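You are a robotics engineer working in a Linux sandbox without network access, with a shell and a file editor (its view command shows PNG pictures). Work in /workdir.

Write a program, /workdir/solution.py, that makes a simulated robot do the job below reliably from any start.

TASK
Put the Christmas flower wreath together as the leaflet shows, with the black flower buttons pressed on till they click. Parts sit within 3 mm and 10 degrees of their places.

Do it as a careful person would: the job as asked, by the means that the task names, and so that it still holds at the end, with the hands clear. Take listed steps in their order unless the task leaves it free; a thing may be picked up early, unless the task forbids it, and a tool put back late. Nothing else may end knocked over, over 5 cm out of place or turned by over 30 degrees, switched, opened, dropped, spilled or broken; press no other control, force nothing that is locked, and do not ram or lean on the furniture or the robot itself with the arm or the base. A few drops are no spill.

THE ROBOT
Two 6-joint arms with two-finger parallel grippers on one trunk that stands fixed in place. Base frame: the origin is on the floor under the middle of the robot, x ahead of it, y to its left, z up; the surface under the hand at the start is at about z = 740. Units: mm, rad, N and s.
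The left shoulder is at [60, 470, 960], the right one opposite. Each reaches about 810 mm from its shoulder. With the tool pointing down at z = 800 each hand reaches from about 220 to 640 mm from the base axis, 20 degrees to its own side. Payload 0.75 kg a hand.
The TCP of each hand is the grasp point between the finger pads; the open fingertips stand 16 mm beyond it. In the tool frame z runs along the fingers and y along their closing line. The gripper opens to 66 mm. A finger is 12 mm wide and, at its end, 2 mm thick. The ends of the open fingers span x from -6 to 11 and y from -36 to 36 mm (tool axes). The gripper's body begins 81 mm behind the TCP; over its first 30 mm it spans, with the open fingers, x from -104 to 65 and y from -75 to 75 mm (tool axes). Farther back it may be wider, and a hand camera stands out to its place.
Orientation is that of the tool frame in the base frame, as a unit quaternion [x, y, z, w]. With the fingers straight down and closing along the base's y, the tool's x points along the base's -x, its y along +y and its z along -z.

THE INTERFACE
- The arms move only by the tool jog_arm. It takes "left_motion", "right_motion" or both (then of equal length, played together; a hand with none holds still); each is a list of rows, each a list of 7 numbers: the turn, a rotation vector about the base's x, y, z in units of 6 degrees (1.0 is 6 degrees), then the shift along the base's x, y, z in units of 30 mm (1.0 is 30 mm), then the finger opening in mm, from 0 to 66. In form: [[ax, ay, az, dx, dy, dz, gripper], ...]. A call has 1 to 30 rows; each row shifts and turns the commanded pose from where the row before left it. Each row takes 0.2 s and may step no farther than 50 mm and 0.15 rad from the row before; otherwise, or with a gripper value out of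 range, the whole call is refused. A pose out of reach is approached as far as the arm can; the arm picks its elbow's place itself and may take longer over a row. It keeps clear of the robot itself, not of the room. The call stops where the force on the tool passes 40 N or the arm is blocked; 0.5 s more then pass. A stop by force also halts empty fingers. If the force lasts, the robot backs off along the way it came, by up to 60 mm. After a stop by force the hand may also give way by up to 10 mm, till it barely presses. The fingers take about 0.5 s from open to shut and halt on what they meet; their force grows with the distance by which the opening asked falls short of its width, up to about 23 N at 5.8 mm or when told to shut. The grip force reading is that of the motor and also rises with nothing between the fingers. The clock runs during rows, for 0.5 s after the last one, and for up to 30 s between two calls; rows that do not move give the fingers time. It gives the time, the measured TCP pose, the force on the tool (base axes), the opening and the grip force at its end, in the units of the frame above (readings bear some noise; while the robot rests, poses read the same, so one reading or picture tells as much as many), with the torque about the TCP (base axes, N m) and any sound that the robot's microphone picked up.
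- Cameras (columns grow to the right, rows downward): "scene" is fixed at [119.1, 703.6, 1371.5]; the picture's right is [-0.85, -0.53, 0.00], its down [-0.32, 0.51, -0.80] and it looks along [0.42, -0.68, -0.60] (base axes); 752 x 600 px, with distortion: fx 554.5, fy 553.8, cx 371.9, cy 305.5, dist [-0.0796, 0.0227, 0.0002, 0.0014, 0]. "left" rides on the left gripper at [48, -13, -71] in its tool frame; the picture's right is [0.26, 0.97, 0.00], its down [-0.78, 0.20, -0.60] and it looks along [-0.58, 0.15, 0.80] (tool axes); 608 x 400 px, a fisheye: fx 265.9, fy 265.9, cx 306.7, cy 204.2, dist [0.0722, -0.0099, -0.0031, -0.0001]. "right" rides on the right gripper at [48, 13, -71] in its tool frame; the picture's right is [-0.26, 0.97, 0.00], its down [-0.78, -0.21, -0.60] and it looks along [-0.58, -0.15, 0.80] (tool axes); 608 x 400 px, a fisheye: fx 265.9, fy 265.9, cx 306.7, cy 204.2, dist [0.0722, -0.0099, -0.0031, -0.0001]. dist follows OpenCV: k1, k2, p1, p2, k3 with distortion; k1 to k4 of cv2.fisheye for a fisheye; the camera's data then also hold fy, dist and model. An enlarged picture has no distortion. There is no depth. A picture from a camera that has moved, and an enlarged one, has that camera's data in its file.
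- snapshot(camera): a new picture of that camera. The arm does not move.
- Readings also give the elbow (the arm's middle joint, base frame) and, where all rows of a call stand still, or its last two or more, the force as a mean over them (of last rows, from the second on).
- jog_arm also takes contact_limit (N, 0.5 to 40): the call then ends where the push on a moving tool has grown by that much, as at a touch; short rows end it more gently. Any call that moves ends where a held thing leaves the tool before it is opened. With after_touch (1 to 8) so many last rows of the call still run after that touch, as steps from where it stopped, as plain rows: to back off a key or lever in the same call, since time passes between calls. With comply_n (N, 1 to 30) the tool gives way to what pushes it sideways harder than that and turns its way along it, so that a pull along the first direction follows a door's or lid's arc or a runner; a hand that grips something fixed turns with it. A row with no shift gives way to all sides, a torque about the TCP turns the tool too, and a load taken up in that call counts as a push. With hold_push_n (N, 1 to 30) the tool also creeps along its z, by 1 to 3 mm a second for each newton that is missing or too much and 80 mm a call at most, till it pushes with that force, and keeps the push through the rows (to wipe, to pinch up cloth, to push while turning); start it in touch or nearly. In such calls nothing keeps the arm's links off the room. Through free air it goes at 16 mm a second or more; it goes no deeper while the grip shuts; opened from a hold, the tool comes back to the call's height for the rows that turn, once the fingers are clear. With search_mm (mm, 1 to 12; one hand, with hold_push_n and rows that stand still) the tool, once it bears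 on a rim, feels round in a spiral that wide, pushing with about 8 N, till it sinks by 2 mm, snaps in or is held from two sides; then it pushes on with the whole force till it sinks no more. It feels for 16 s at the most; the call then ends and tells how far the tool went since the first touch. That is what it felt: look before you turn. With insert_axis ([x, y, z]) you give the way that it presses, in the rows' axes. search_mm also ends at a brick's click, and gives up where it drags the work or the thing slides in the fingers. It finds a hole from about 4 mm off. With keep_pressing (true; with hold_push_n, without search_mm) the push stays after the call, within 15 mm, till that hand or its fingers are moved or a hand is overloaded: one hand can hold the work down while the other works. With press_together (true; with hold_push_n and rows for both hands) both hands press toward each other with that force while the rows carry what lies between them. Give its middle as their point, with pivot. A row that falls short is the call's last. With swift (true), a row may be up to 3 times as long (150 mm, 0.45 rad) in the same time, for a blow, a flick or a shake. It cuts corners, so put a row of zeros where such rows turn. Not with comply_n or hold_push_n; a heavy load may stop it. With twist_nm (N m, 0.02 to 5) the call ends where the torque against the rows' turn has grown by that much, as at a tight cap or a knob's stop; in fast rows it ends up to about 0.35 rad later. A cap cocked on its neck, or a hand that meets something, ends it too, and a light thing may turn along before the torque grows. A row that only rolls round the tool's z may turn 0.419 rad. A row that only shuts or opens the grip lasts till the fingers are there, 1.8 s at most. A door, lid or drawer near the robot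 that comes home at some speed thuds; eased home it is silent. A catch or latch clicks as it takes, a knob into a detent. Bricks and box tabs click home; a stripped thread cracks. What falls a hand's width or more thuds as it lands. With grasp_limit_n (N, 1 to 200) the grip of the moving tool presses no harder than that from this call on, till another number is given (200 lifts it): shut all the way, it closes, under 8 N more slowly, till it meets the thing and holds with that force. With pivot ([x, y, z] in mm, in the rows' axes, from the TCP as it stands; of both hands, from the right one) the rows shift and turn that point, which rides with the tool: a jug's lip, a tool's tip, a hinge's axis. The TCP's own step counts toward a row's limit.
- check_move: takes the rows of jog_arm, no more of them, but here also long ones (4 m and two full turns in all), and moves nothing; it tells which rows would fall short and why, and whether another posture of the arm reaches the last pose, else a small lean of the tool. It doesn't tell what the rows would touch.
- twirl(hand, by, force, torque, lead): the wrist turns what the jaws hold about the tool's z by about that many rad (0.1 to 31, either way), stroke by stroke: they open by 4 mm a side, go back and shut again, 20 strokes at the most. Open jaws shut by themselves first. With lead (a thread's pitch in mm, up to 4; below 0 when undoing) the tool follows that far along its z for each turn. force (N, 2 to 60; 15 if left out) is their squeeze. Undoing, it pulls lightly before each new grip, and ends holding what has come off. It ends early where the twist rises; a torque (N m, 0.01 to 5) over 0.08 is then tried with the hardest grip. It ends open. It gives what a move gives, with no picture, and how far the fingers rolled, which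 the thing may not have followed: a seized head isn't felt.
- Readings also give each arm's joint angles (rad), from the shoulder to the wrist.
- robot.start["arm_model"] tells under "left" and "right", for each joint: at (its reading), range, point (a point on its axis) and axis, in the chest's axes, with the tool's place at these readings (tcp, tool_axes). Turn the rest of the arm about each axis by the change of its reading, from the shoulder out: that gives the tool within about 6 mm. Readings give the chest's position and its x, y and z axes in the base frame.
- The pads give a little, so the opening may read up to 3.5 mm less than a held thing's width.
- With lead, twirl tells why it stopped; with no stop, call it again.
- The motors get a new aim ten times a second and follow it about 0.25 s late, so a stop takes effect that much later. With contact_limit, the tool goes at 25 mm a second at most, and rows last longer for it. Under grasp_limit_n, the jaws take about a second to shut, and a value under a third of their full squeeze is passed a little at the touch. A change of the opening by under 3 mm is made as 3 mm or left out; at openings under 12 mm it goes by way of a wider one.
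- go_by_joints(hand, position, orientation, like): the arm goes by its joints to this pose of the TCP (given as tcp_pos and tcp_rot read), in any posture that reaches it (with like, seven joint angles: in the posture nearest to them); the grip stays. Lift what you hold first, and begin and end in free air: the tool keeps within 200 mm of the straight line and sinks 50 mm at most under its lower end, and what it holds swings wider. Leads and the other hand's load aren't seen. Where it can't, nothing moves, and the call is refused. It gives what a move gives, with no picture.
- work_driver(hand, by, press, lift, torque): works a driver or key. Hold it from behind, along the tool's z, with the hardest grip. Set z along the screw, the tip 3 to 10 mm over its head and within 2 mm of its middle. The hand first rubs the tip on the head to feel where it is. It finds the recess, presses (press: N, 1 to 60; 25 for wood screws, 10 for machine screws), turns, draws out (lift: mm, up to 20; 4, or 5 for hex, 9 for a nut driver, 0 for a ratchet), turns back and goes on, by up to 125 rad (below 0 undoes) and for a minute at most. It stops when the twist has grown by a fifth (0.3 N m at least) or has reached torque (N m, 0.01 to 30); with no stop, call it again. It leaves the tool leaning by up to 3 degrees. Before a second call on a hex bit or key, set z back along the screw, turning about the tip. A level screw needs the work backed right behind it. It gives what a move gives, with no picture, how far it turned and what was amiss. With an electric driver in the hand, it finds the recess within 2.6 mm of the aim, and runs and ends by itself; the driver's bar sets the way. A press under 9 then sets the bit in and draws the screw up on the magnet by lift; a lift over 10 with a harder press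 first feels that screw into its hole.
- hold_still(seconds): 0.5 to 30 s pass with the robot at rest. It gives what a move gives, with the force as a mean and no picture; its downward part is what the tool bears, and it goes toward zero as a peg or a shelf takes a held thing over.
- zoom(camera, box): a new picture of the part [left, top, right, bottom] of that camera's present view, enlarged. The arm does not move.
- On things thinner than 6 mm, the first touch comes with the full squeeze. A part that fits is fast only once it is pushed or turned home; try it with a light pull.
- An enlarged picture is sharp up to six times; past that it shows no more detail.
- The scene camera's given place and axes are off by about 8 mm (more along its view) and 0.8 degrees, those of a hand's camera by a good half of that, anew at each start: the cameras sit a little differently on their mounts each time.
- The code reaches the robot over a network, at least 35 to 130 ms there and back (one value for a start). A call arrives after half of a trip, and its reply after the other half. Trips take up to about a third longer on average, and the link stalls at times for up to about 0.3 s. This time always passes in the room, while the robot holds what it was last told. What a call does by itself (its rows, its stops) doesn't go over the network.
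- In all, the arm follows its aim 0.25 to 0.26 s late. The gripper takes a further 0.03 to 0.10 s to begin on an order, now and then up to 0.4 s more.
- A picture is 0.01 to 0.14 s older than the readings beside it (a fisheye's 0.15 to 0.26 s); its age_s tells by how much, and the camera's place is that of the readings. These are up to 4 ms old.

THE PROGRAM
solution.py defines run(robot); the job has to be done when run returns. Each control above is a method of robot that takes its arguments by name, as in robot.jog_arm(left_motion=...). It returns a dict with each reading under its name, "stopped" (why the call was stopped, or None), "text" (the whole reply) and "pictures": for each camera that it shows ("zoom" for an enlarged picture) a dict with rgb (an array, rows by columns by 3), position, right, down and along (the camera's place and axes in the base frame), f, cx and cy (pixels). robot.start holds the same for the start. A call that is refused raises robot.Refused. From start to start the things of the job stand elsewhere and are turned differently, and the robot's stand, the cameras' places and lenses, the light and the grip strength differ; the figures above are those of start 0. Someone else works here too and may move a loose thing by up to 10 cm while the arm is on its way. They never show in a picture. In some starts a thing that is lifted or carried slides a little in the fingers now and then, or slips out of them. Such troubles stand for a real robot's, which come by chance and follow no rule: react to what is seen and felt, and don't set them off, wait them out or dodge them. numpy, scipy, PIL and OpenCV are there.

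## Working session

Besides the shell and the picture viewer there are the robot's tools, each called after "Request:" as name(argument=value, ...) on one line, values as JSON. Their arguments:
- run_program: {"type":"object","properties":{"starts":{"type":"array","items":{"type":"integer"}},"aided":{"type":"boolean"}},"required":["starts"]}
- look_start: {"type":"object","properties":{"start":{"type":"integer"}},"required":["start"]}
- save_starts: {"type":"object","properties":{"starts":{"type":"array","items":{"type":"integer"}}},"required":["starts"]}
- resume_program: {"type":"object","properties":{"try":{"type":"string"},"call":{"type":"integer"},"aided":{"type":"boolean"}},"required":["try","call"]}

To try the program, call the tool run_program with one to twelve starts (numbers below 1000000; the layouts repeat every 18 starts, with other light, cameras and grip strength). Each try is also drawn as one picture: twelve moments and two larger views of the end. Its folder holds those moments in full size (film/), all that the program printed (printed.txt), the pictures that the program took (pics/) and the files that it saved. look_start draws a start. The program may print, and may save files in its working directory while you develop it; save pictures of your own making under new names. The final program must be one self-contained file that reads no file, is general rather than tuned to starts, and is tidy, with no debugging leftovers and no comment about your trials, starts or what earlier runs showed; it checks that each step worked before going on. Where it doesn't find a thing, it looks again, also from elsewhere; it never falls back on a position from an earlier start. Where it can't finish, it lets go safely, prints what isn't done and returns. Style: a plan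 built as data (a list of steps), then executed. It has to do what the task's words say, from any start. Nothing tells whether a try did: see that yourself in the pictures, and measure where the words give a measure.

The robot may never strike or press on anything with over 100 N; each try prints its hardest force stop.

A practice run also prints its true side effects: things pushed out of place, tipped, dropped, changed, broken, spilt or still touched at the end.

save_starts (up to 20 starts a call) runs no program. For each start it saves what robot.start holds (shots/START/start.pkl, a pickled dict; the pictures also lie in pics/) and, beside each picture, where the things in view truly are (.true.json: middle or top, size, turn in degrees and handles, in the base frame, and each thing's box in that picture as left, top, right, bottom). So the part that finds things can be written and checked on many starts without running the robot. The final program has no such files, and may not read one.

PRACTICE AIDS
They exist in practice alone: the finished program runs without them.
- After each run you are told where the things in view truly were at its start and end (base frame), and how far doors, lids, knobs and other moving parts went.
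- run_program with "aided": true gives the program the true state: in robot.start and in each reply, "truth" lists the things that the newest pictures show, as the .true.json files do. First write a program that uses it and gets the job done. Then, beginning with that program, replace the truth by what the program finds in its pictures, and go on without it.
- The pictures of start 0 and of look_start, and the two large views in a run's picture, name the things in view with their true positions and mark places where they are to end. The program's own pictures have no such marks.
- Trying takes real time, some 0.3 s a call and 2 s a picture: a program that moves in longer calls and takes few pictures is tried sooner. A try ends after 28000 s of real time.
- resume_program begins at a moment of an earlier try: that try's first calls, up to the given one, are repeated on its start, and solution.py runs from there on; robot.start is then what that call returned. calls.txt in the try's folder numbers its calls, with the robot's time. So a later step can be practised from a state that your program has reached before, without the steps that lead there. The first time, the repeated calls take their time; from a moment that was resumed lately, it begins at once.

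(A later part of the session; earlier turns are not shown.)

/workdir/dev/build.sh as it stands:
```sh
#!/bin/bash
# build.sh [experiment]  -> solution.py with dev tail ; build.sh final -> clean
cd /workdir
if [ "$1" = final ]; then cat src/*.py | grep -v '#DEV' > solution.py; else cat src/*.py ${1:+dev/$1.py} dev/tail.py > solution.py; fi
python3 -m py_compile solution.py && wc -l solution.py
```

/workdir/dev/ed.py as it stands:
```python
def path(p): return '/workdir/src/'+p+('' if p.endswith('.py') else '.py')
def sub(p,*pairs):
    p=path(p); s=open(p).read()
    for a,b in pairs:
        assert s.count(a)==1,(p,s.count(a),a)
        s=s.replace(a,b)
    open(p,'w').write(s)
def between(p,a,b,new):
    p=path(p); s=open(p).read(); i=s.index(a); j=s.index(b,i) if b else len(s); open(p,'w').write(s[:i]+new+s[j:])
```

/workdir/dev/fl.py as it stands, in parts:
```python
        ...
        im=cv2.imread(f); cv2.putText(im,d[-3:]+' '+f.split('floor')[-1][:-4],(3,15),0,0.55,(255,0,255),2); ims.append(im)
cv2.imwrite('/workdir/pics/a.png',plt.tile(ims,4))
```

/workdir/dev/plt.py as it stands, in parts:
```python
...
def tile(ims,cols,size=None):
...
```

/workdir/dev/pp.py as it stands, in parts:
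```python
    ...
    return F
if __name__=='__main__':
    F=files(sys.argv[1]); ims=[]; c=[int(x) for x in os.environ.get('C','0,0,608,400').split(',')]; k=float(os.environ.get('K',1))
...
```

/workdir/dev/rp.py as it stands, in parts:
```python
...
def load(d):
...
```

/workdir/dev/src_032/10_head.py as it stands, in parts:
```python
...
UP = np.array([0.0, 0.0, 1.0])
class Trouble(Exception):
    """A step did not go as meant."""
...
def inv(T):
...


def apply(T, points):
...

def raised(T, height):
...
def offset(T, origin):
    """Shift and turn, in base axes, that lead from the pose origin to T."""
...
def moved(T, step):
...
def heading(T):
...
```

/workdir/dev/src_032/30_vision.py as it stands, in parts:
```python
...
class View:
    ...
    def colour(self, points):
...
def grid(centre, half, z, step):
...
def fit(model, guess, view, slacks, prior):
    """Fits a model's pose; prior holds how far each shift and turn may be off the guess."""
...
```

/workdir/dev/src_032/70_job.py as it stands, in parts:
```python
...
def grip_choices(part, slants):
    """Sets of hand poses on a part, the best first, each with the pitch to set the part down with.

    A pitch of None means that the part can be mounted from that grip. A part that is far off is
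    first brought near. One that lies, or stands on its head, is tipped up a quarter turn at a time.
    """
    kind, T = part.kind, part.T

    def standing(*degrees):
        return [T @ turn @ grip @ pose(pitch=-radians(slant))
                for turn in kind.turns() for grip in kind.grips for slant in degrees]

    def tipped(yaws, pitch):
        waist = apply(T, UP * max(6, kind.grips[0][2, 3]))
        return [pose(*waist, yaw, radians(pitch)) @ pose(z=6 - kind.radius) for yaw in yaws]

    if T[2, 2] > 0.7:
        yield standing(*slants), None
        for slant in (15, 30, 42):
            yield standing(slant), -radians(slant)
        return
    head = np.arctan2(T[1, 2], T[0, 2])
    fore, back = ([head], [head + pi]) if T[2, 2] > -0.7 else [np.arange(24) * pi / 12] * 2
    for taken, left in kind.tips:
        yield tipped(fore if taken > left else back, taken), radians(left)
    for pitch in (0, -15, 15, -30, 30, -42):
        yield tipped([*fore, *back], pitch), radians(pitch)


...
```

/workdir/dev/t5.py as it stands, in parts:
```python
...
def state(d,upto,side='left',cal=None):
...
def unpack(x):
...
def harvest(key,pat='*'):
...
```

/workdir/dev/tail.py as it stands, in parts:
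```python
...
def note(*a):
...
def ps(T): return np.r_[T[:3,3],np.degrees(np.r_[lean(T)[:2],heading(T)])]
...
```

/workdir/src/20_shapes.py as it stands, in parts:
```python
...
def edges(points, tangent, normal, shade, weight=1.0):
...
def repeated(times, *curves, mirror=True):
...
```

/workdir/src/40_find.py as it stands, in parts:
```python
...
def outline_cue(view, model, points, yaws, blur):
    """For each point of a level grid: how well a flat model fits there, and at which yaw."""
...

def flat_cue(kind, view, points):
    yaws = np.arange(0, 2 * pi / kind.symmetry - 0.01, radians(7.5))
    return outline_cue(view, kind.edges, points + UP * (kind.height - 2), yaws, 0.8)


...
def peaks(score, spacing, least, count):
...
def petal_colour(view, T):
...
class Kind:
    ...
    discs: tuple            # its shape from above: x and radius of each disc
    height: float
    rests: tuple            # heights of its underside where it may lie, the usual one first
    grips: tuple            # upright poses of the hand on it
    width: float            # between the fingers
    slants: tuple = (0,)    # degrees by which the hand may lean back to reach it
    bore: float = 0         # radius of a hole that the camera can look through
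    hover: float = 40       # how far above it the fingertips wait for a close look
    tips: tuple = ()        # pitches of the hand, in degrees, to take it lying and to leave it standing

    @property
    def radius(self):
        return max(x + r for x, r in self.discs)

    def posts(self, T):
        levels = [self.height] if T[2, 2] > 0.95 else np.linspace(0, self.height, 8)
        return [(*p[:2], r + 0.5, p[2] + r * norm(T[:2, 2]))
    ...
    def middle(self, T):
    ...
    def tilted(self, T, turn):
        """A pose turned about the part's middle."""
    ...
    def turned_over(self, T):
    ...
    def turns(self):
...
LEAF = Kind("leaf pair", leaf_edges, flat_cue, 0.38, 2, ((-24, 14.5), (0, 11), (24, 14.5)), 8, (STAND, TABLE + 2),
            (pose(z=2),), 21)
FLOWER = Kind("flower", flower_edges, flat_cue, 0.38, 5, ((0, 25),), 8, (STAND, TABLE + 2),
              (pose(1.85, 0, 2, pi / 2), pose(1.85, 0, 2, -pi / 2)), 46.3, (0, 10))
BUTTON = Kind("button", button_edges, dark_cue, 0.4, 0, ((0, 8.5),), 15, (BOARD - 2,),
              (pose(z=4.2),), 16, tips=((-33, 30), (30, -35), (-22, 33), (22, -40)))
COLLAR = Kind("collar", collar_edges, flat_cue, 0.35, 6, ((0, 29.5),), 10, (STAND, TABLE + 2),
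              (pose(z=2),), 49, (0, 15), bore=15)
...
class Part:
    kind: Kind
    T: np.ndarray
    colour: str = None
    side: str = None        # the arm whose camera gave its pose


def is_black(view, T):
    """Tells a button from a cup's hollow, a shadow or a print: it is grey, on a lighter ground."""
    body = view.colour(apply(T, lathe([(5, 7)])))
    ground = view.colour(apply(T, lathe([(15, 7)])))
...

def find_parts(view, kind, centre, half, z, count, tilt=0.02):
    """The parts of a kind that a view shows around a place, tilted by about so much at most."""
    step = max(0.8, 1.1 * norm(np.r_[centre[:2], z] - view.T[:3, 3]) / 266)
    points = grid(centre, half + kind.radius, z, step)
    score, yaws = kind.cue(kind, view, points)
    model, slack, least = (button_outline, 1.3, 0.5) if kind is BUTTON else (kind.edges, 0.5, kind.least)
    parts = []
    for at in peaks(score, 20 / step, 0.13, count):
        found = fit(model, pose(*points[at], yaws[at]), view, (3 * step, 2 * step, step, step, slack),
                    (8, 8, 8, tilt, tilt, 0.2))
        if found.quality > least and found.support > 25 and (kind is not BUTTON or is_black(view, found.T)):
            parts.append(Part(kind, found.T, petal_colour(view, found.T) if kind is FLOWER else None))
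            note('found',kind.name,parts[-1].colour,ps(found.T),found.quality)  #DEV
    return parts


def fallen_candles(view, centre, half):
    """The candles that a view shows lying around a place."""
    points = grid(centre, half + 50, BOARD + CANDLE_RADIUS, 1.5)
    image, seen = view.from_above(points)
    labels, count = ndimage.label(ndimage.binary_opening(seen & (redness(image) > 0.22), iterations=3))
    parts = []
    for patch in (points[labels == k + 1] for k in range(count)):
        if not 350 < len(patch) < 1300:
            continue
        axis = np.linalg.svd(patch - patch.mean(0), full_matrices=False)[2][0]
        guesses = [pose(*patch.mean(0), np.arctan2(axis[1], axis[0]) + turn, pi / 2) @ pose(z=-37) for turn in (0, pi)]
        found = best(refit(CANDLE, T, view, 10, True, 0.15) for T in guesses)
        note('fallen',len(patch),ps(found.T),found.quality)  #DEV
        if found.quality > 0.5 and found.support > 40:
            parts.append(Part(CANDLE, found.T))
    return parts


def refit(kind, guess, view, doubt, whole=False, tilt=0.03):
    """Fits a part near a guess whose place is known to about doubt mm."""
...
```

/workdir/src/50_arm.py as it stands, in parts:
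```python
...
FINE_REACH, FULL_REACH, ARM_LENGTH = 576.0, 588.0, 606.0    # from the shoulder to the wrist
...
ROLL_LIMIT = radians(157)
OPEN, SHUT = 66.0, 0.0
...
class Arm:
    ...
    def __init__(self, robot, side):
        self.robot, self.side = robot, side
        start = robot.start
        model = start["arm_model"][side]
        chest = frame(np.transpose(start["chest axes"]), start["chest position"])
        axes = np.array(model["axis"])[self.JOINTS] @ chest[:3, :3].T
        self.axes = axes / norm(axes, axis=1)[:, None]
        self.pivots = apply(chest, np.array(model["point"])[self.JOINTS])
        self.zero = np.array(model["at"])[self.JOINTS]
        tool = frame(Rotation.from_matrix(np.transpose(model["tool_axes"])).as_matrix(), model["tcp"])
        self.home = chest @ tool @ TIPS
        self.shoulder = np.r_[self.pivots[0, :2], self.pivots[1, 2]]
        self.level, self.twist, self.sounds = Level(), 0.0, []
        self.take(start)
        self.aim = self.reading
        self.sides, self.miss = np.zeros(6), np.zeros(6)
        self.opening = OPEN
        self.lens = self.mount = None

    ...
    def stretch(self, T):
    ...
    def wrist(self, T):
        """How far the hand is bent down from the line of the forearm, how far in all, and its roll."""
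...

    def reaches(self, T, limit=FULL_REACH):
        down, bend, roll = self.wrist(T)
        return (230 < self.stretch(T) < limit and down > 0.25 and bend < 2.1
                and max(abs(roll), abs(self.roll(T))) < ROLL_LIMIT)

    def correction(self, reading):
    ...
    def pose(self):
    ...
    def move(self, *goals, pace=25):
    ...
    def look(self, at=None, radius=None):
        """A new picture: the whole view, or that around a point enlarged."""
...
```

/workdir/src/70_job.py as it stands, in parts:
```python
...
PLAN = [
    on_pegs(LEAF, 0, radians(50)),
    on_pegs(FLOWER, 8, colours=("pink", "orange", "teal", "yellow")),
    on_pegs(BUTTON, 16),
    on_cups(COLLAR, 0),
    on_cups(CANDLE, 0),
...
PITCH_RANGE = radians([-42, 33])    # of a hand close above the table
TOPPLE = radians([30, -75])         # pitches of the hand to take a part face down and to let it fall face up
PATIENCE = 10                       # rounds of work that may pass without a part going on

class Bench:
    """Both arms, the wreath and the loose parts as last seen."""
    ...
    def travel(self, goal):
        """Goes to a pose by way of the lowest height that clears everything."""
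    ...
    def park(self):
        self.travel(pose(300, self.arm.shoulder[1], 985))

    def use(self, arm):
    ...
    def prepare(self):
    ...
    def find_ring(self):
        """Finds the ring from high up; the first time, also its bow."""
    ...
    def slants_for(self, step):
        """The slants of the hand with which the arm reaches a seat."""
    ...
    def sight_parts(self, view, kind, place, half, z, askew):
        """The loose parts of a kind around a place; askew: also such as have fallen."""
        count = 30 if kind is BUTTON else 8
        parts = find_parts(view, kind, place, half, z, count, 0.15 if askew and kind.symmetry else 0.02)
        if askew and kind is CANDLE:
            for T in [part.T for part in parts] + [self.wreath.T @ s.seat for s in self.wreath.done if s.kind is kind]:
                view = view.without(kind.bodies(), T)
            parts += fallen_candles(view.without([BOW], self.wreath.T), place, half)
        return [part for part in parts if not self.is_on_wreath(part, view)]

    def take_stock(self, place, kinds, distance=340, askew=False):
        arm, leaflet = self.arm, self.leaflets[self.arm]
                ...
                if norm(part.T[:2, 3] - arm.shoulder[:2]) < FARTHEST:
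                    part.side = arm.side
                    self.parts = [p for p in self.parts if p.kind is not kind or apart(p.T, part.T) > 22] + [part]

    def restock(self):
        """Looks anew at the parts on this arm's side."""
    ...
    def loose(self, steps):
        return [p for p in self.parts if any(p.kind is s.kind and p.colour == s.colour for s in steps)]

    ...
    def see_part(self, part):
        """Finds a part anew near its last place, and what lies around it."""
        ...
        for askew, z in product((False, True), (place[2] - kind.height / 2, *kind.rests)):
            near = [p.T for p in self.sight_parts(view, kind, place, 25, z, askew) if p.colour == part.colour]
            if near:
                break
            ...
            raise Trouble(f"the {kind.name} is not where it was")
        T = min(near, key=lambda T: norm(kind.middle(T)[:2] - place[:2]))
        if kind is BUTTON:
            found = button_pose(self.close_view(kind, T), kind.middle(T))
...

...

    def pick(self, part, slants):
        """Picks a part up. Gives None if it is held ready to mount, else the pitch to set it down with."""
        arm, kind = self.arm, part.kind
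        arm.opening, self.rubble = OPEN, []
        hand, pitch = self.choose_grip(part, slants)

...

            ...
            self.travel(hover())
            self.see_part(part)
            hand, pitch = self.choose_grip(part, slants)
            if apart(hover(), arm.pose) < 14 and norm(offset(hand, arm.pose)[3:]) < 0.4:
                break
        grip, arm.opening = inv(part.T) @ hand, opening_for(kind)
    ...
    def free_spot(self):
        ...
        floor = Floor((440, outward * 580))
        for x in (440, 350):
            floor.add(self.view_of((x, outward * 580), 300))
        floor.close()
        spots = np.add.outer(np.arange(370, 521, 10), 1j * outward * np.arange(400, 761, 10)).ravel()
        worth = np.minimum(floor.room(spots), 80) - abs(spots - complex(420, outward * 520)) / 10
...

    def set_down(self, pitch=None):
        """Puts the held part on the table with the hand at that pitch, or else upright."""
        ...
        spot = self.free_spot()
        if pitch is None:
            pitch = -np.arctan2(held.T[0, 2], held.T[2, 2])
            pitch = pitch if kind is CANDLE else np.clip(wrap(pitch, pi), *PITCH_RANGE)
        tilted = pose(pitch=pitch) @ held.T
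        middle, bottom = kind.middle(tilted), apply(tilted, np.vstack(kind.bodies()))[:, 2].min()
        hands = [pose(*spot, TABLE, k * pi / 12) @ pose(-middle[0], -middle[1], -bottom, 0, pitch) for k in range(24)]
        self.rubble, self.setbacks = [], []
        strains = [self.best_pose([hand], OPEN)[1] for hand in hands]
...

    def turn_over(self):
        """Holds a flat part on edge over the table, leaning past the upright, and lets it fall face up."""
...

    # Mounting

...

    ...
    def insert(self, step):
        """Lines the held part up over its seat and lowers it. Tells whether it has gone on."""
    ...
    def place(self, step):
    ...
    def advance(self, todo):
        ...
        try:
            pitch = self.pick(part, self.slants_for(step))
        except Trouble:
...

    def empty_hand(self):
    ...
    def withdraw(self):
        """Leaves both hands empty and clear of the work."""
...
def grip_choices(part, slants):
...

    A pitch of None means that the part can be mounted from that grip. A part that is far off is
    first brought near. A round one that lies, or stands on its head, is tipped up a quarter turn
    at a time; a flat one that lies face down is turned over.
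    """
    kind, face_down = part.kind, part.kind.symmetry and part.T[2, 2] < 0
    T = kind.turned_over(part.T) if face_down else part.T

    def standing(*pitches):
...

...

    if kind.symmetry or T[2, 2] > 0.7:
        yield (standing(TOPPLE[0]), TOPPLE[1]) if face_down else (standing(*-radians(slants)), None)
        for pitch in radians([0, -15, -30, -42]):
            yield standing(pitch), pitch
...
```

```bash
cd /workdir; cat > dev/t13.py <<'E'
from t5 import *
K={k.name:k for k in (LEAF,FLOWER,COLLAR)}
SP={LEAF:repeated(2,[(18,8,0,0),(24,8,0,0),(30,4,0,0)]),FLOWER:repeated(5,[(21.5,2,0,0),(19,5,0,0),(18.5,3,0,0)]),COLLAR:repeated(6,[(21,3,0,0),(24,3,0,0)])}
def both(view,kind,centre,half,z,count,tilt):
    step = max(0.8, 1.1 * norm(np.r_[centre[:2], z] - view.T[:3, 3]) / 266)
    points = grid(centre, half + kind.radius, z, step)
    score, yaws = kind.cue(kind, view, points); out=[]
    for at in peaks(score, 20 / step, 0.13, count):
        g=pose(*points[at], yaws[at])
        f,b=[fit(kind.edges,T,view,(3*step,2*step,step,step,.5),(8,8,8,tilt,tilt,.2)) for T in (g,kind.turned_over(g))]
        if max(f.quality,b.quality)>kind.least and max(f.support,b.support)>25:
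            T=f.T if f.quality>b.quality else kind.turned_over(b.T)
            c=view.colour(apply(T,np.c_[SP[kind][:,:2],np.full(len(SP[kind]),6)]))
            out.append((kind.name,norm(T[:3,3]-view.T[:3,3]),f.quality,b.quality,c,T,b.T,score[at]))
    return out
if __name__=='__main__':
    import pickle; R=[]
    for d,n,v,k,c,h,z,cnt,tilt,old in harvest('flat','f*'):
        for o in both(unpack(v),K[k],c,h,z,cnt,tilt): R.append((d,n)+o)
    for s,ns in ((0,(106,109,140,143)),(4,(98,101,135,138)),(9,(102,105,141,144))):
        arms,V=state(f'034_start{s}',150)
        for n in ns:
            p,g,v=V[n]; kind=FLOWER if n<120 else COLLAR
            c=v.T[:3,3]+v.T[:3,2]*(745-v.T[2,3])/v.T[2,2]
            for o in both(v,kind,c,160,745,8,.15): R.append((f'034_start{s}x',n)+o)
    pickle.dump(R,open('/workdir/dev/both.pkl','wb'))
E
python3 dev/t13.py; python3 - <<'E'
import pickle,numpy as np,cv2
np.set_printoptions(suppress=True,precision=2,linewidth=170)
R=pickle.load(open('/workdir/dev/both.pkl','rb')); print(len(R))
for name in ('leaf pair','flower','collar'):
    print('==',name)
    for lo,hi in ((0,230),(230,999)):
        r=[x for x in R if x[2]==name and lo<x[3]<=hi and not(x[0].startswith('034') and x[1]>85) and not (x[0]=='032_start115' and x[1]>186)]
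        q=np.array([(x[4],x[5],x[4]/x[5]) for x in r]); print(lo,len(r),'f',np.percentile(q[:,0],[0,5,50]),'b',np.percentile(q[:,1],[5,50,100]),'ratio',np.percentile(q[:,2],[0,2,10,50]))
    for x in R:
        if x[2]==name and (x[4]<0.8*x[5]): c=x[6]; print(x[0],x[1],round(x[3]),'%.2f %.2f %.2f'%(x[4],x[5],x[4]/x[5]),c.round(),c[1:]/c[0],'w %.2f'%((c[1]-c[2])/(c[0]-c[2]+1e-6)),x[8][:3,3].round(1),'%.2f'%x[9])
E
```

```text
485
== leaf pair
0 71 f [0.69 0.71 0.78] b [0.59 0.66 0.79] ratio [1.04 1.05 1.12 1.18]
230 69 f [0.25 0.48 0.6 ] b [0.58 0.74 0.88] ratio [0.65 0.71 0.74 0.82]
032_start104 41 348 0.58 0.75 0.77 [ 94. 131.  78.] [1.39 0.83] w 3.21 [339.2 417.  754.4] 0.42
032_start104 41 364 0.58 0.76 0.77 [ 89. 129.  72.] [1.45 0.81] w 3.42 [338.8 481.4 753.7] 0.41
032_start108 41 329 0.63 0.86 0.74 [152. 196. 122.] [1.29 0.81] w 2.49 [371.2 320.8 757.2] 0.43
032_start111 41 344 0.63 0.79 0.80 [100. 148.  96.] [1.47 0.95] w 10.40 [347.5 406.9 755.2] 0.47
032_start111 122 341 0.68 0.85 0.80 [114. 164. 108.] [1.44 0.95] w 10.09 [349.1 341.7 756.3] 0.46
032_start111 125 356 0.29 0.38 0.77 [66. 93. 77.] [1.42 1.18] w -1.39 [551.8 158.8 762.5] 0.21
032_start115 41 347 0.66 0.84 0.78 [174. 209. 128.] [1.2  0.73] w 1.77 [396.  282.7 761.3] 0.45
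032_start115 41 332 0.64 0.88 0.73 [144. 177. 106.] [1.23 0.74] w 1.91 [403.3 348.2 764.4] 0.44
032_start115 41 358 0.59 0.77 0.77 [130. 168.  94.] [1.3  0.72] w 2.05 [416.9 478.9 753.8] 0.41
032_start115 204 397 0.27 0.40 0.68 [138. 174. 106.] [1.26 0.77] w 2.12 [431.7 144.9 769.5] 0.20
032_start115 210 263 0.45 0.93 0.49 [211. 164. 110.] [0.78 0.52] w 0.54 [359.3 -73.1 751. ] 0.32
032_start115 243 150 0.48 0.92 0.52 [194. 152.  96.] [0.78 0.5 ] w 0.57 [360.5 -71.3 747. ] 0.38
032_start115 276 148 0.47 0.93 0.51 [177. 138.  93.] [0.78 0.53] w 0.54 [373.4 709.1 748.5] 0.43
032_start115 402 414 0.23 0.41 0.57 [128. 152.  99.] [1.2  0.78] w 1.88 [348.4 137.9 761.6] 0.23
032_start115 405 384 0.58 0.73 0.78 [174. 220. 120.] [1.27 0.69] w 1.88 [515.8 115.  759.5] 0.40
032_start115 408 264 0.57 0.94 0.61 [214. 173. 126.] [0.81 0.59] w 0.54 [375.8 706.5 749.2] 0.36
032_start115 414 152 0.48 0.90 0.54 [164. 129.  87.] [0.79 0.53] w 0.55 [372.2 711.1 748.5] 0.43
032_start120 44 328 0.64 0.86 0.74 [112. 150.  89.] [1.33 0.79] w 2.57 [430.7 372.9 762.7] 0.44
032_start120 44 337 0.59 0.83 0.71 [146. 185. 117.] [1.27 0.8 ] w 2.34 [422.6 307.8 758.6] 0.40
032_start131 44 349 0.52 0.67 0.77 [123. 162.  94.] [1.32 0.76] w 2.34 [326.4 430.1 759. ] 0.38
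032_start131 44 346 0.49 0.65 0.76 [134. 172. 104.] [1.28 0.78] w 2.25 [325.6 364.6 756.5] 0.36
032_start137 41 341 0.49 0.69 0.71 [138. 182. 113.] [1.32 0.82] w 2.78 [338.5 346.8 752.2] 0.38
032_start137 41 340 0.47 0.61 0.78 [124. 168. 100.] [1.35 0.81] w 2.83 [332.7 412.6 756.1] 0.37
032_start139 44 342 0.52 0.69 0.76 [110. 152.  92.] [1.38 0.84] w 3.33 [315.5 383.7 763. ] 0.34
032_start140 41 339 0.60 0.78 0.78 [113. 148.  87.] [1.31 0.77] w 2.35 [338.7 351.2 753.6] 0.42
032_start140 41 356 0.59 0.75 0.80 [ 94. 128.  69.] [1.36 0.74] w 2.39 [337.8 481.1 754.2] 0.41
032_start142 41 354 0.58 0.74 0.79 [ 98. 137.  84.] [1.41 0.86] w 3.82 [396.1 478.4 756. ] 0.43
032_start142 41 346 0.64 0.85 0.74 [133. 175. 115.] [1.32 0.86] w 3.33 [405.6 281.7 754.4] 0.41
032_start142 41 330 0.56 0.79 0.71 [114. 153. 100.] [1.34 0.87] w 3.66 [403.2 347.6 761. ] 0.39
032_start142 44 380 0.25 0.39 0.65 [68. 91. 64.] [1.34 0.95] w 7.57 [553.7 113.8 762. ] 0.22
034_start0 41 337 0.64 0.82 0.78 [155. 200. 128.] [1.29 0.83] w 2.72 [370.9 320.4 757. ] 0.44
034_start4 41 341 0.60 0.78 0.76 [106. 143.  86.] [1.34 0.8 ] w 2.74 [338.3 441.  757.3] 0.43
034_start4 41 338 0.64 0.83 0.78 [142. 181. 116.] [1.27 0.82] w 2.53 [350.5 310.9 754.3] 0.42
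034_start9 41 331 0.58 0.82 0.71 [138. 178. 112.] [1.29 0.81] w 2.48 [370.8 321.3 760.3] 0.44
== flower
0 47 f [0.87 0.88 0.91] b [0.61 0.64 0.69] ratio [1.35 1.37 1.38 1.42]
230 103 f [0.5  0.58 0.71] b [0.59 0.69 0.76] ratio [0.86 0.88 0.95 1.04]
034_start9 99 251 0.51 0.80 0.64 [218. 185. 140.] [0.85 0.64] w 0.57 [375.6 492.  757.2] 0.23
034_start0x 106 340 0.36 0.58 0.61 [216. 180. 134.] [0.83 0.62] w 0.56 [445.8 435.6 746.2] 0.14
034_start4x 98 341 0.43 0.60 0.72 [221. 195. 160.] [0.88 0.72] w 0.57 [408.7 431.9 751.2] 0.14
034_start4x 101 173 0.50 0.80 0.63 [242. 209. 166.] [0.87 0.69] w 0.57 [410.8 439.3 756.6] 0.19
034_start9x 102 332 0.56 0.77 0.73 [218. 184. 141.] [0.85 0.65] w 0.56 [373.8 507.5 747.6] 0.27
034_start9x 105 167 0.48 0.76 0.63 [212. 178. 134.] [0.84 0.63] w 0.56 [373.6 495.6 750.8] 0.20
== collar
0 45 f [0.69 0.71 0.78] b [0.48 0.54 0.64] ratio [1.27 1.28 1.34 1.44]
230 95 f [0.5  0.53 0.61] b [0.37 0.44 0.68] ratio [1.11 1.14 1.22 1.38]
034_start9 138 260 0.45 0.82 0.54 [214. 178. 138.] [0.84 0.65] w 0.54 [ 381.3 -500.5  750.6] 0.17
034_start0x 143 173 0.33 0.87 0.38 [194. 162. 114.] [0.83 0.59] w 0.59 [ 347.  -655.1  745.9] 0.19
034_start4x 138 188 0.29 0.88 0.32 [224. 191. 153.] [0.85 0.68] w 0.54 [ 403.  -433.3  748.5] 0.20
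034_start9x 144 168 0.51 0.87 0.58 [192. 160. 124.] [0.83 0.64] w 0.54 [ 379.  -503.2  748.5] 0.21
```

```bash
cd /workdir; cat > dev/t14.py <<'E'
from t5 import *
ims=[]
for s,ns in ((0,(103,106,109,137,140,143)),(4,(95,98,101,132,135,138)),(9,(99,102,105,138,141,144))):
    arms,V=state(f'034_start{s}',150)
    for n in ns:
        n=min(V,key=lambda k:abs(k-n)); p,g,v=V[n]; kind=FLOWER if n<120 else COLLAR
        c=v.T[:3,3]+v.T[:3,2]*(745-v.T[2,3])/v.T[2,2]
        step = max(0.8, 1.1 * norm(np.r_[c[:2], 745] - v.T[:3, 3]) / 266)
        points=grid(c,260,742,step); yaws=np.arange(0, 2 * pi / kind.symmetry - 0.01, radians(7.5)); o=[]
        for sg in (1,-1):
            sc,y=outline_cue(v,lambda e:kind.edges(sg*e),points+UP*(kind.height-2),yaws,.8)
            r=[]
            for k,at in enumerate(peaks(sc,20/step,.05,16)):
                b=fit(kind.edges,kind.turned_over(pose(*points[at],y[at])),v,(3*step,2*step,step,step,.5),(8,8,8,.15,.15,.2))
                if b.quality>.5 and b.support>25: r.append('#%d %.2f q%.2f (%d,%d)'%(k,sc[at],b.quality,*b.T[:2,3]))
            o.append(r)
        print(s,n,kind.name,round(v.T[2,3]-745),o); ims.append(cv2.resize(v.rgb[:,:,::-1],(380,250)))
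cv2.imwrite('/workdir/pics/a.png',plt.tile(ims,3))
E
python3 dev/t14.py
```

```text
0 103 flower 250 [['#0 0.19 q0.64 (473,270)', '#10 0.14 q0.60 (444,435)'], ['#0 0.55 q0.60 (444,435)']]
0 106 flower 330 [['#10 0.15 q0.59 (445,435)'], ['#0 0.45 q0.59 (445,435)']]
0 109 flower 160 [[], ['#0 0.60 q0.57 (443,435)']]
0 137 collar 247 [['#0 0.15 q0.80 (348,-652)'], ['#0 0.47 q0.80 (348,-652)']]
0 140 collar 328 [['#1 0.11 q0.72 (350,-650)'], ['#0 0.46 q0.72 (350,-650)']]
0 143 collar 157 [['#0 0.23 q0.87 (346,-655)'], ['#0 0.54 q0.87 (346,-655)']]
4 95 flower 247 [['#1 0.18 q0.72 (409,434)'], ['#0 0.55 q0.72 (409,434)']]
4 98 flower 327 [['#8 0.14 q0.59 (408,431)'], ['#0 0.41 q0.59 (408,431)']]
4 101 flower 156 [['#1 0.18 q0.80 (410,439)'], ['#0 0.60 q0.80 (410,439)']]
4 132 collar 264 [['#1 0.15 q0.75 (401,-432)'], ['#0 0.42 q0.75 (401,-432)']]
4 135 collar 345 [['#15 0.07 q0.66 (399,-432)'], ['#0 0.42 q0.66 (399,-432)']]
4 138 collar 175 [['#0 0.21 q0.88 (403,-433)', '#1 0.17 q0.55 (443,-334)'], ['#0 0.40 q0.88 (403,-433)', '#1 0.20 q0.55 (443,-335)']]
9 99 flower 244 [['#0 0.26 q0.81 (373,501)'], ['#0 0.67 q0.81 (373,501)']]
9 102 flower 325 [['#0 0.27 q0.77 (373,507)'], ['#0 0.59 q0.77 (373,507)']]
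9 105 flower 156 [['#0 0.22 q0.77 (373,495)'], ['#0 0.69 q0.77 (373,495)']]
9 138 collar 252 [['#0 0.17 q0.53 (460,-393)', '#1 0.17 q0.82 (378,-506)'], ['#0 0.49 q0.82 (378,-506)', '#1 0.19 q0.54 (460,-393)']]
9 141 collar 332 [['#4 0.10 q0.71 (376,-510)'], ['#0 0.41 q0.71 (376,-510)']]
9 144 collar 162 [['#0 0.25 q0.86 (379,-503)', '#1 0.21 q0.58 (460,-387)'], ['#0 0.53 q0.86 (379,-503)', '#1 0.21 q0.58 (460,-387)']]
```

```bash
cd /workdir; python3 - <<'E'
import sys; sys.path.insert(0,'/workdir/dev')
from ed import *
sub('40_find',('''def flat_cue(kind, view, points):
    yaws = np.arange(0, 2 * pi / kind.symmetry - 0.01, radians(7.5))
    return outline_cue(view, kind.edges, points + UP * (kind.height - 2), yaws, 0.8)
''','''def flat_cue(kind, view, points, face=1):
    yaws = np.arange(0, 2 * pi / kind.symmetry - 0.01, radians(7.5))
    return outline_cue(view, lambda eye: kind.edges(face * eye), points + UP * (kind.height - 2), yaws, 0.8)
'''),
('''    tips: tuple = () ''','''    aside: float = 0        # how far beside the first hand a second one can hold it
    tips: tuple = () '''),
('''            (pose(z=2),), 21)
''','''            (pose(z=2),), 21, aside=20)
'''),
('''    side: str = None        # the arm whose camera gave its pose
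''','''    side: str = None        # the arm whose camera gave its pose

    @property
    def face_down(self):
        return self.kind.symmetry > 0 and self.T[2, 2] < 0
'''))
between('40_find','def find_parts(','def fallen_candles','''def is_bare(view, kind, T):
    """Whether a part shows the colour of bare wood within its edges."""
    rows = kind.edges(apply(inv(T), view.T[:3, 3]))
    red, green, blue = view.colour(apply(T, rows[:, :3] - 2 * rows[:, 6:9]))
    return red > green > blue


def find_parts(view, kind, centre, half, z, count, askew=False):
    """The parts of a kind that a view shows around a place; askew: also flat ones that lie tilted."""
    step = max(0.8, 1.1 * norm(np.r_[centre[:2], z] - view.T[:3, 3]) / 266)
    points = grid(centre, half + kind.radius, z, step)
    cues, tilt = [kind.cue(kind, view, points)], 0.02
    if askew and kind.symmetry:
        cues, tilt = cues + [flat_cue(kind, view, points, -1)], 0.15
    model, slack, least = (button_outline, 1.3, 0.5) if kind is BUTTON else (kind.edges, 0.5, kind.least)
    slacks, prior = (3 * step, 2 * step, step, step, slack), (8, 8, 8, tilt, tilt, 0.2)
    parts = []
    for guess in (pose(*points[at], yaws[at]) for score, yaws in cues for at in peaks(score, 20 / step, 0.13, count)):
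        found = fit(model, guess, view, slacks, prior)
        if kind.symmetry and found.quality < 0.65:
            back = fit(model, kind.turned_over(guess), view, slacks, prior)
            if back.quality > max(0.5, 1.25 * found.quality) and is_bare(view, kind, back.T):
                found = back
        if found.quality > least and found.support > 25 and (kind is not BUTTON or is_black(view, found.T)):
            coloured = kind is FLOWER and found.T[2, 2] > 0
            parts.append(Part(kind, found.T, petal_colour(view, found.T) if coloured else None))
            note('found',kind.name,parts[-1].colour,ps(found.T),found.quality)  #DEV
    return parts


''')
sub('50_arm',('''        self.level, self.twist, self.sounds''','''        self.rest = pose(300, self.shoulder[1], 985)
        self.level, self.twist, self.sounds'''),
('''    def reaches(self, T, limit=FULL_REACH):
        down, bend, roll = self.wrist(T)
        return (230 < self.stretch(T) < limit and down > 0.25 and bend < 2.1
                and max(abs(roll), abs(self.roll(T))) < ROLL_LIMIT)
''','''    def winding(self, T):
        return max(abs(self.wrist(T)[2]), abs(self.roll(T)))

    def reaches(self, T, limit=FULL_REACH):
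        down, bend, _ = self.wrist(T)
        return 230 < self.stretch(T) < limit and down > 0.25 and bend < 2.1 and self.winding(T) < ROLL_LIMIT
'''))
sub('70_job',('''TOPPLE = radians([30, -75])         # pitches of the hand to take a part face down and to let it fall face up
''','''MEETING = (380, 0, 1100)            # where one hand passes a part to the other
'''),
('self.travel(pose(300, self.arm.shoulder[1], 985))','self.travel(self.arm.rest)'),
('count, 0.15 if askew and kind.symmetry else 0.02)','count, askew)'),
('''                    part.side = arm.side
''','''                    part.side = arm.side
                    if any(step.colour == part.colour for step in self.wreath.done):
                        part.colour = None
'''),
('any(p.kind is s.kind and p.colour == s.colour for s in steps)','any(p.kind is s.kind and p.colour in (None, s.colour) for s in steps)'),
('''            near = [p.T for p in self.sight_parts(view, kind, place, 25, z, askew) if p.colour == part.colour]
''','''            near = self.sight_parts(view, kind, place, 25, z, askew)
'''),
('''        T = min(near, key=lambda T: norm(kind.middle(T)[:2] - place[:2]))
''','''        nearest = min(near, key=lambda other: norm(kind.middle(other.T)[:2] - place[:2]))
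        T, part.colour = nearest.T, nearest.colour
'''),
('''    def pick(self, part, slants):
        """Picks a part up. Gives None if it is held ready to mount, else the pitch to set it down with."""
        arm, kind = self.arm, part.kind
''','''    def pick(self, part, step):
        """Picks a part up for a step. Gives the pitch to set it down with, if it has to be laid anew."""
        arm, kind, slants = self.arm, part.kind, self.slants_for(step)
'''),
('''            self.see_part(part)
''','''            self.see_part(part)
            if part.colour not in (None, step.colour):
                raise Trouble(f"what looked like the {step.colour} flower is {part.colour}")
'''),
('self.pick(part, self.slants_for(step))','self.pick(part, step)'),
('''        if pitch is None:
            self.place(step)
        elif pitch == TOPPLE[1]:
            self.turn_over()
        else:
            self.set_down(pitch)
''','''        if pitch is not None:
            self.set_down(pitch)
        elif part.face_down:
            self.turn_over()
        else:
            self.place(step)
'''),
('''        for x in (440, 350):
''','''        for x in (570, 460, 350):
'''),
('np.arange(400, 761, 10)','np.arange(400, 671, 10)'),
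('''    at a time; a flat one that lies face down is turned over.
    """
    kind, face_down = part.kind, part.kind.symmetry and part.T[2, 2] < 0
    T = kind.turned_over(part.T) if face_down else part.T
''','''    at a time.
    """
    kind = part.kind
    T, slants = (raised(kind.turned_over(part.T), -1.5), (0,)) if part.face_down else (part.T, slants)
'''),
('''        yield (standing(TOPPLE[0]), TOPPLE[1]) if face_down else (standing(*-radians(slants)), None)
''','''        yield standing(*-radians(slants)), None
'''),
('can be mounted from that grip','can be taken on from that grip'))
between('70_job','    def turn_over(self):','    # Mounting','''    def meet(self, taker, grip):
        """Closes a hand in on the part that the other one holds out, and grips it.

        Gives the part as that hand holds it, or None.
        """
        kind, T, miss = self.held.kind, self.arm.pose @ self.held.T, np.zeros(6)
        taker.opening, part = OPEN, None
        for distance in (110, 50, 22, 0):
            aim = moved(T @ grip @ pose(z=distance), -miss)
            if not taker.move(aim, pace=12 if part else 25):
                return None
            miss, view = offset(taker.pose, aim), taker.look()
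            if not part:
                level = copy.copy(view)
                level.T = inv(T) @ view.T
                part = next((p for z in (0, -25, 25) for p in find_parts(level, kind, (0, 0), 60, z, 3, True)), None)
                if not part:
                    return None
                T = T @ min((part.T @ turn for turn in kind.turns()), key=lambda T: abs(heading(T)))
            found = refit(kind, T, view, 6, tilt=0.06)
            note('meet',distance,miss[:3],np.degrees(miss[3:]),ps(inv(found.T@grip)@taker.pose),found.quality)  #DEV
            if found.quality < kind.least:
                return None
            T = found.T
        part.T = inv(taker.pose) @ T
        taker.grip(SHUT)
        note('gap',taker.gap)  #DEV
        return part if -4.5 < taker.gap - kind.width < 6 else None

    def turn_over(self):
        """Passes a flat part to the other hand, which takes it by its face and sets it down."""
        giver, held, kind = self.arm, self.held, self.held.kind
        taker = next(arm for arm in self.arms.values() if arm is not giver)
        tips = np.array([(0, kind.width / 2, 0), (0, -kind.width / 2, 0)])
        grips = [turn @ grip @ pose(kind.aside, 0, -3) for turn in kind.turns() for grip in kind.grips]
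        grips = [grip for grip in grips if norm(apply(held.T @ grip, tips)[:, None] - tips, axis=2).min() > 17]
        offers = [pose(*MEETING, np.sign(giver.shoulder[1]) * pi / 2, pi / 2) @ pose(yaw=k * pi / 12) for k in range(24)]
        _, k, j = min((max(giver.winding(offer), taker.winding(offer @ held.T @ grip)), k, j)
                      for k, offer in enumerate(offers) for j, grip in enumerate(grips))
        self.travel(offers[k])
        taken = self.meet(taker, grips[j])
        idle = giver if taken else taker
        idle.grip(OPEN)
        idle.move(idle.pose @ pose(z=80), idle.rest)
        if not taken:
            raise Trouble(f"the {kind.name} was not passed on")
        self.arm, self.held = taker, taken
        self.find_ring()
        self.set_down()

''')
open('dev/x5.py','w').write('''
# experiment: mount the face-down parts
def run(robot):
    b=Bench(robot); b.prepare()
    for st,at in WORK:
        try:
            b.use(b.arms['left' if at[1]>0 else 'right']); b.take_stock(at,[st[0].kind],260,True)
            p=min((p for p in b.parts if p.kind is st[0].kind),key=lambda p:norm(p.T[:2,3]-at)); note('STEP',p.kind.name,p.colour,ps(p.T))
            b.slants_for=lambda s:(0,)
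            pitch=b.pick(p,st[0]); b.arm.look(); note('pitch',pitch,p.face_down)
            b.turn_over(); b.take_stock(b.stray,[st[0].kind],200,True)
        except Trouble as t: note('TROUBLE',t); b.empty_hand()
    b.withdraw()
WORK=[(PLAN[1],(445,435)),(PLAN[3],(348,-652))]
''')
E
dev/build.sh x5
```

```text
2121 solution.py
```

Request:
resume_program(try="034_start0", call=148)

```text
start 0: the program ran to its end; ended at 493 s after 173 calls; force stops 0; side effects: none; picture: runs/035_start0/film.png
truly, at the start (base frame, mm): wreath ring middle [527.0, -50.0, 759.0], turned -88.0 degrees; wooden leaf pair middle [363.0, 386.0, 760.0], turned -171.0 degrees; pink wooden flower middle [541.0, 350.0, 760.0], turned 99.0 degrees; holly collar middle [369.0, -314.0, 761.0], turned 131.0 degrees; red battery candle middle [535.0, -248.0, 794.0], turned 101.0 degrees; wooden leaf pair middle [373.0, 323.0, 760.0], turned -171.0 degrees; orange wooden flower middle [455.0, 402.0, 760.0], turned 124.0 degrees; holly collar middle [388.0, -412.0, 761.0], turned 131.0 degrees; red battery candle middle [545.0, -303.0, 794.0], turned 101.0 degrees; wooden leaf pair middle [383.0, 260.0, 760.0], turned -171.0 degrees; teal wooden flower middle [475.0, 275.0, 760.0], turned 149.0 degrees; holly collar middle [458.0, -297.0, 761.0], turned 131.0 degrees; red battery candle middle [556.0, -358.0, 794.0], turned 101.0 degrees; wooden leaf pair middle [393.0, 196.0, 760.0], turned -171.0 degrees; yellow wooden flower middle [559.0, 222.0, 760.0], turned 174.0 degrees; holly collar middle [476.0, -395.0, 761.0], turned 131.0 degrees
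truly, at the end (base frame, mm): wreath ring middle [527.0, -50.0, 759.0], turned -88.0 degrees; wooden leaf pair middle [370.0, 499.0, 744.0], turned -180.0 degrees; pink wooden flower middle [540.0, 351.0, 760.0], turned 99.0 degrees; holly collar middle [369.0, -314.0, 761.0], turned 131.0 degrees; wooden leaf pair middle [373.0, 322.0, 760.0], turned -171.0 degrees; orange wooden flower middle [442.0, -567.0, 744.0], turned 12.0 degrees; holly collar middle [441.0, 588.0, 745.0], turned -45.0 degrees; red battery candle middle [545.0, -303.0, 794.0], turned 101.0 degrees; wooden leaf pair middle [383.0, 259.0, 760.0], turned -171.0 degrees; teal wooden flower middle [474.0, 275.0, 760.0], turned 149.0 degrees; red battery candle middle [556.0, -358.0, 794.0], turned 101.0 degrees; wooden leaf pair middle [393.0, 196.0, 760.0], turned -171.0 degrees; yellow wooden flower middle [559.0, 223.0, 760.0], turned 174.0 degrees; holly collar middle [476.0, -395.0, 761.0], turned 131.0 degrees; red battery candle middle [566.0, -413.0, 794.0], turned 101.0 degrees; flower button middle [465.0, 337.0, 763.0], turned 99.0 degrees
```

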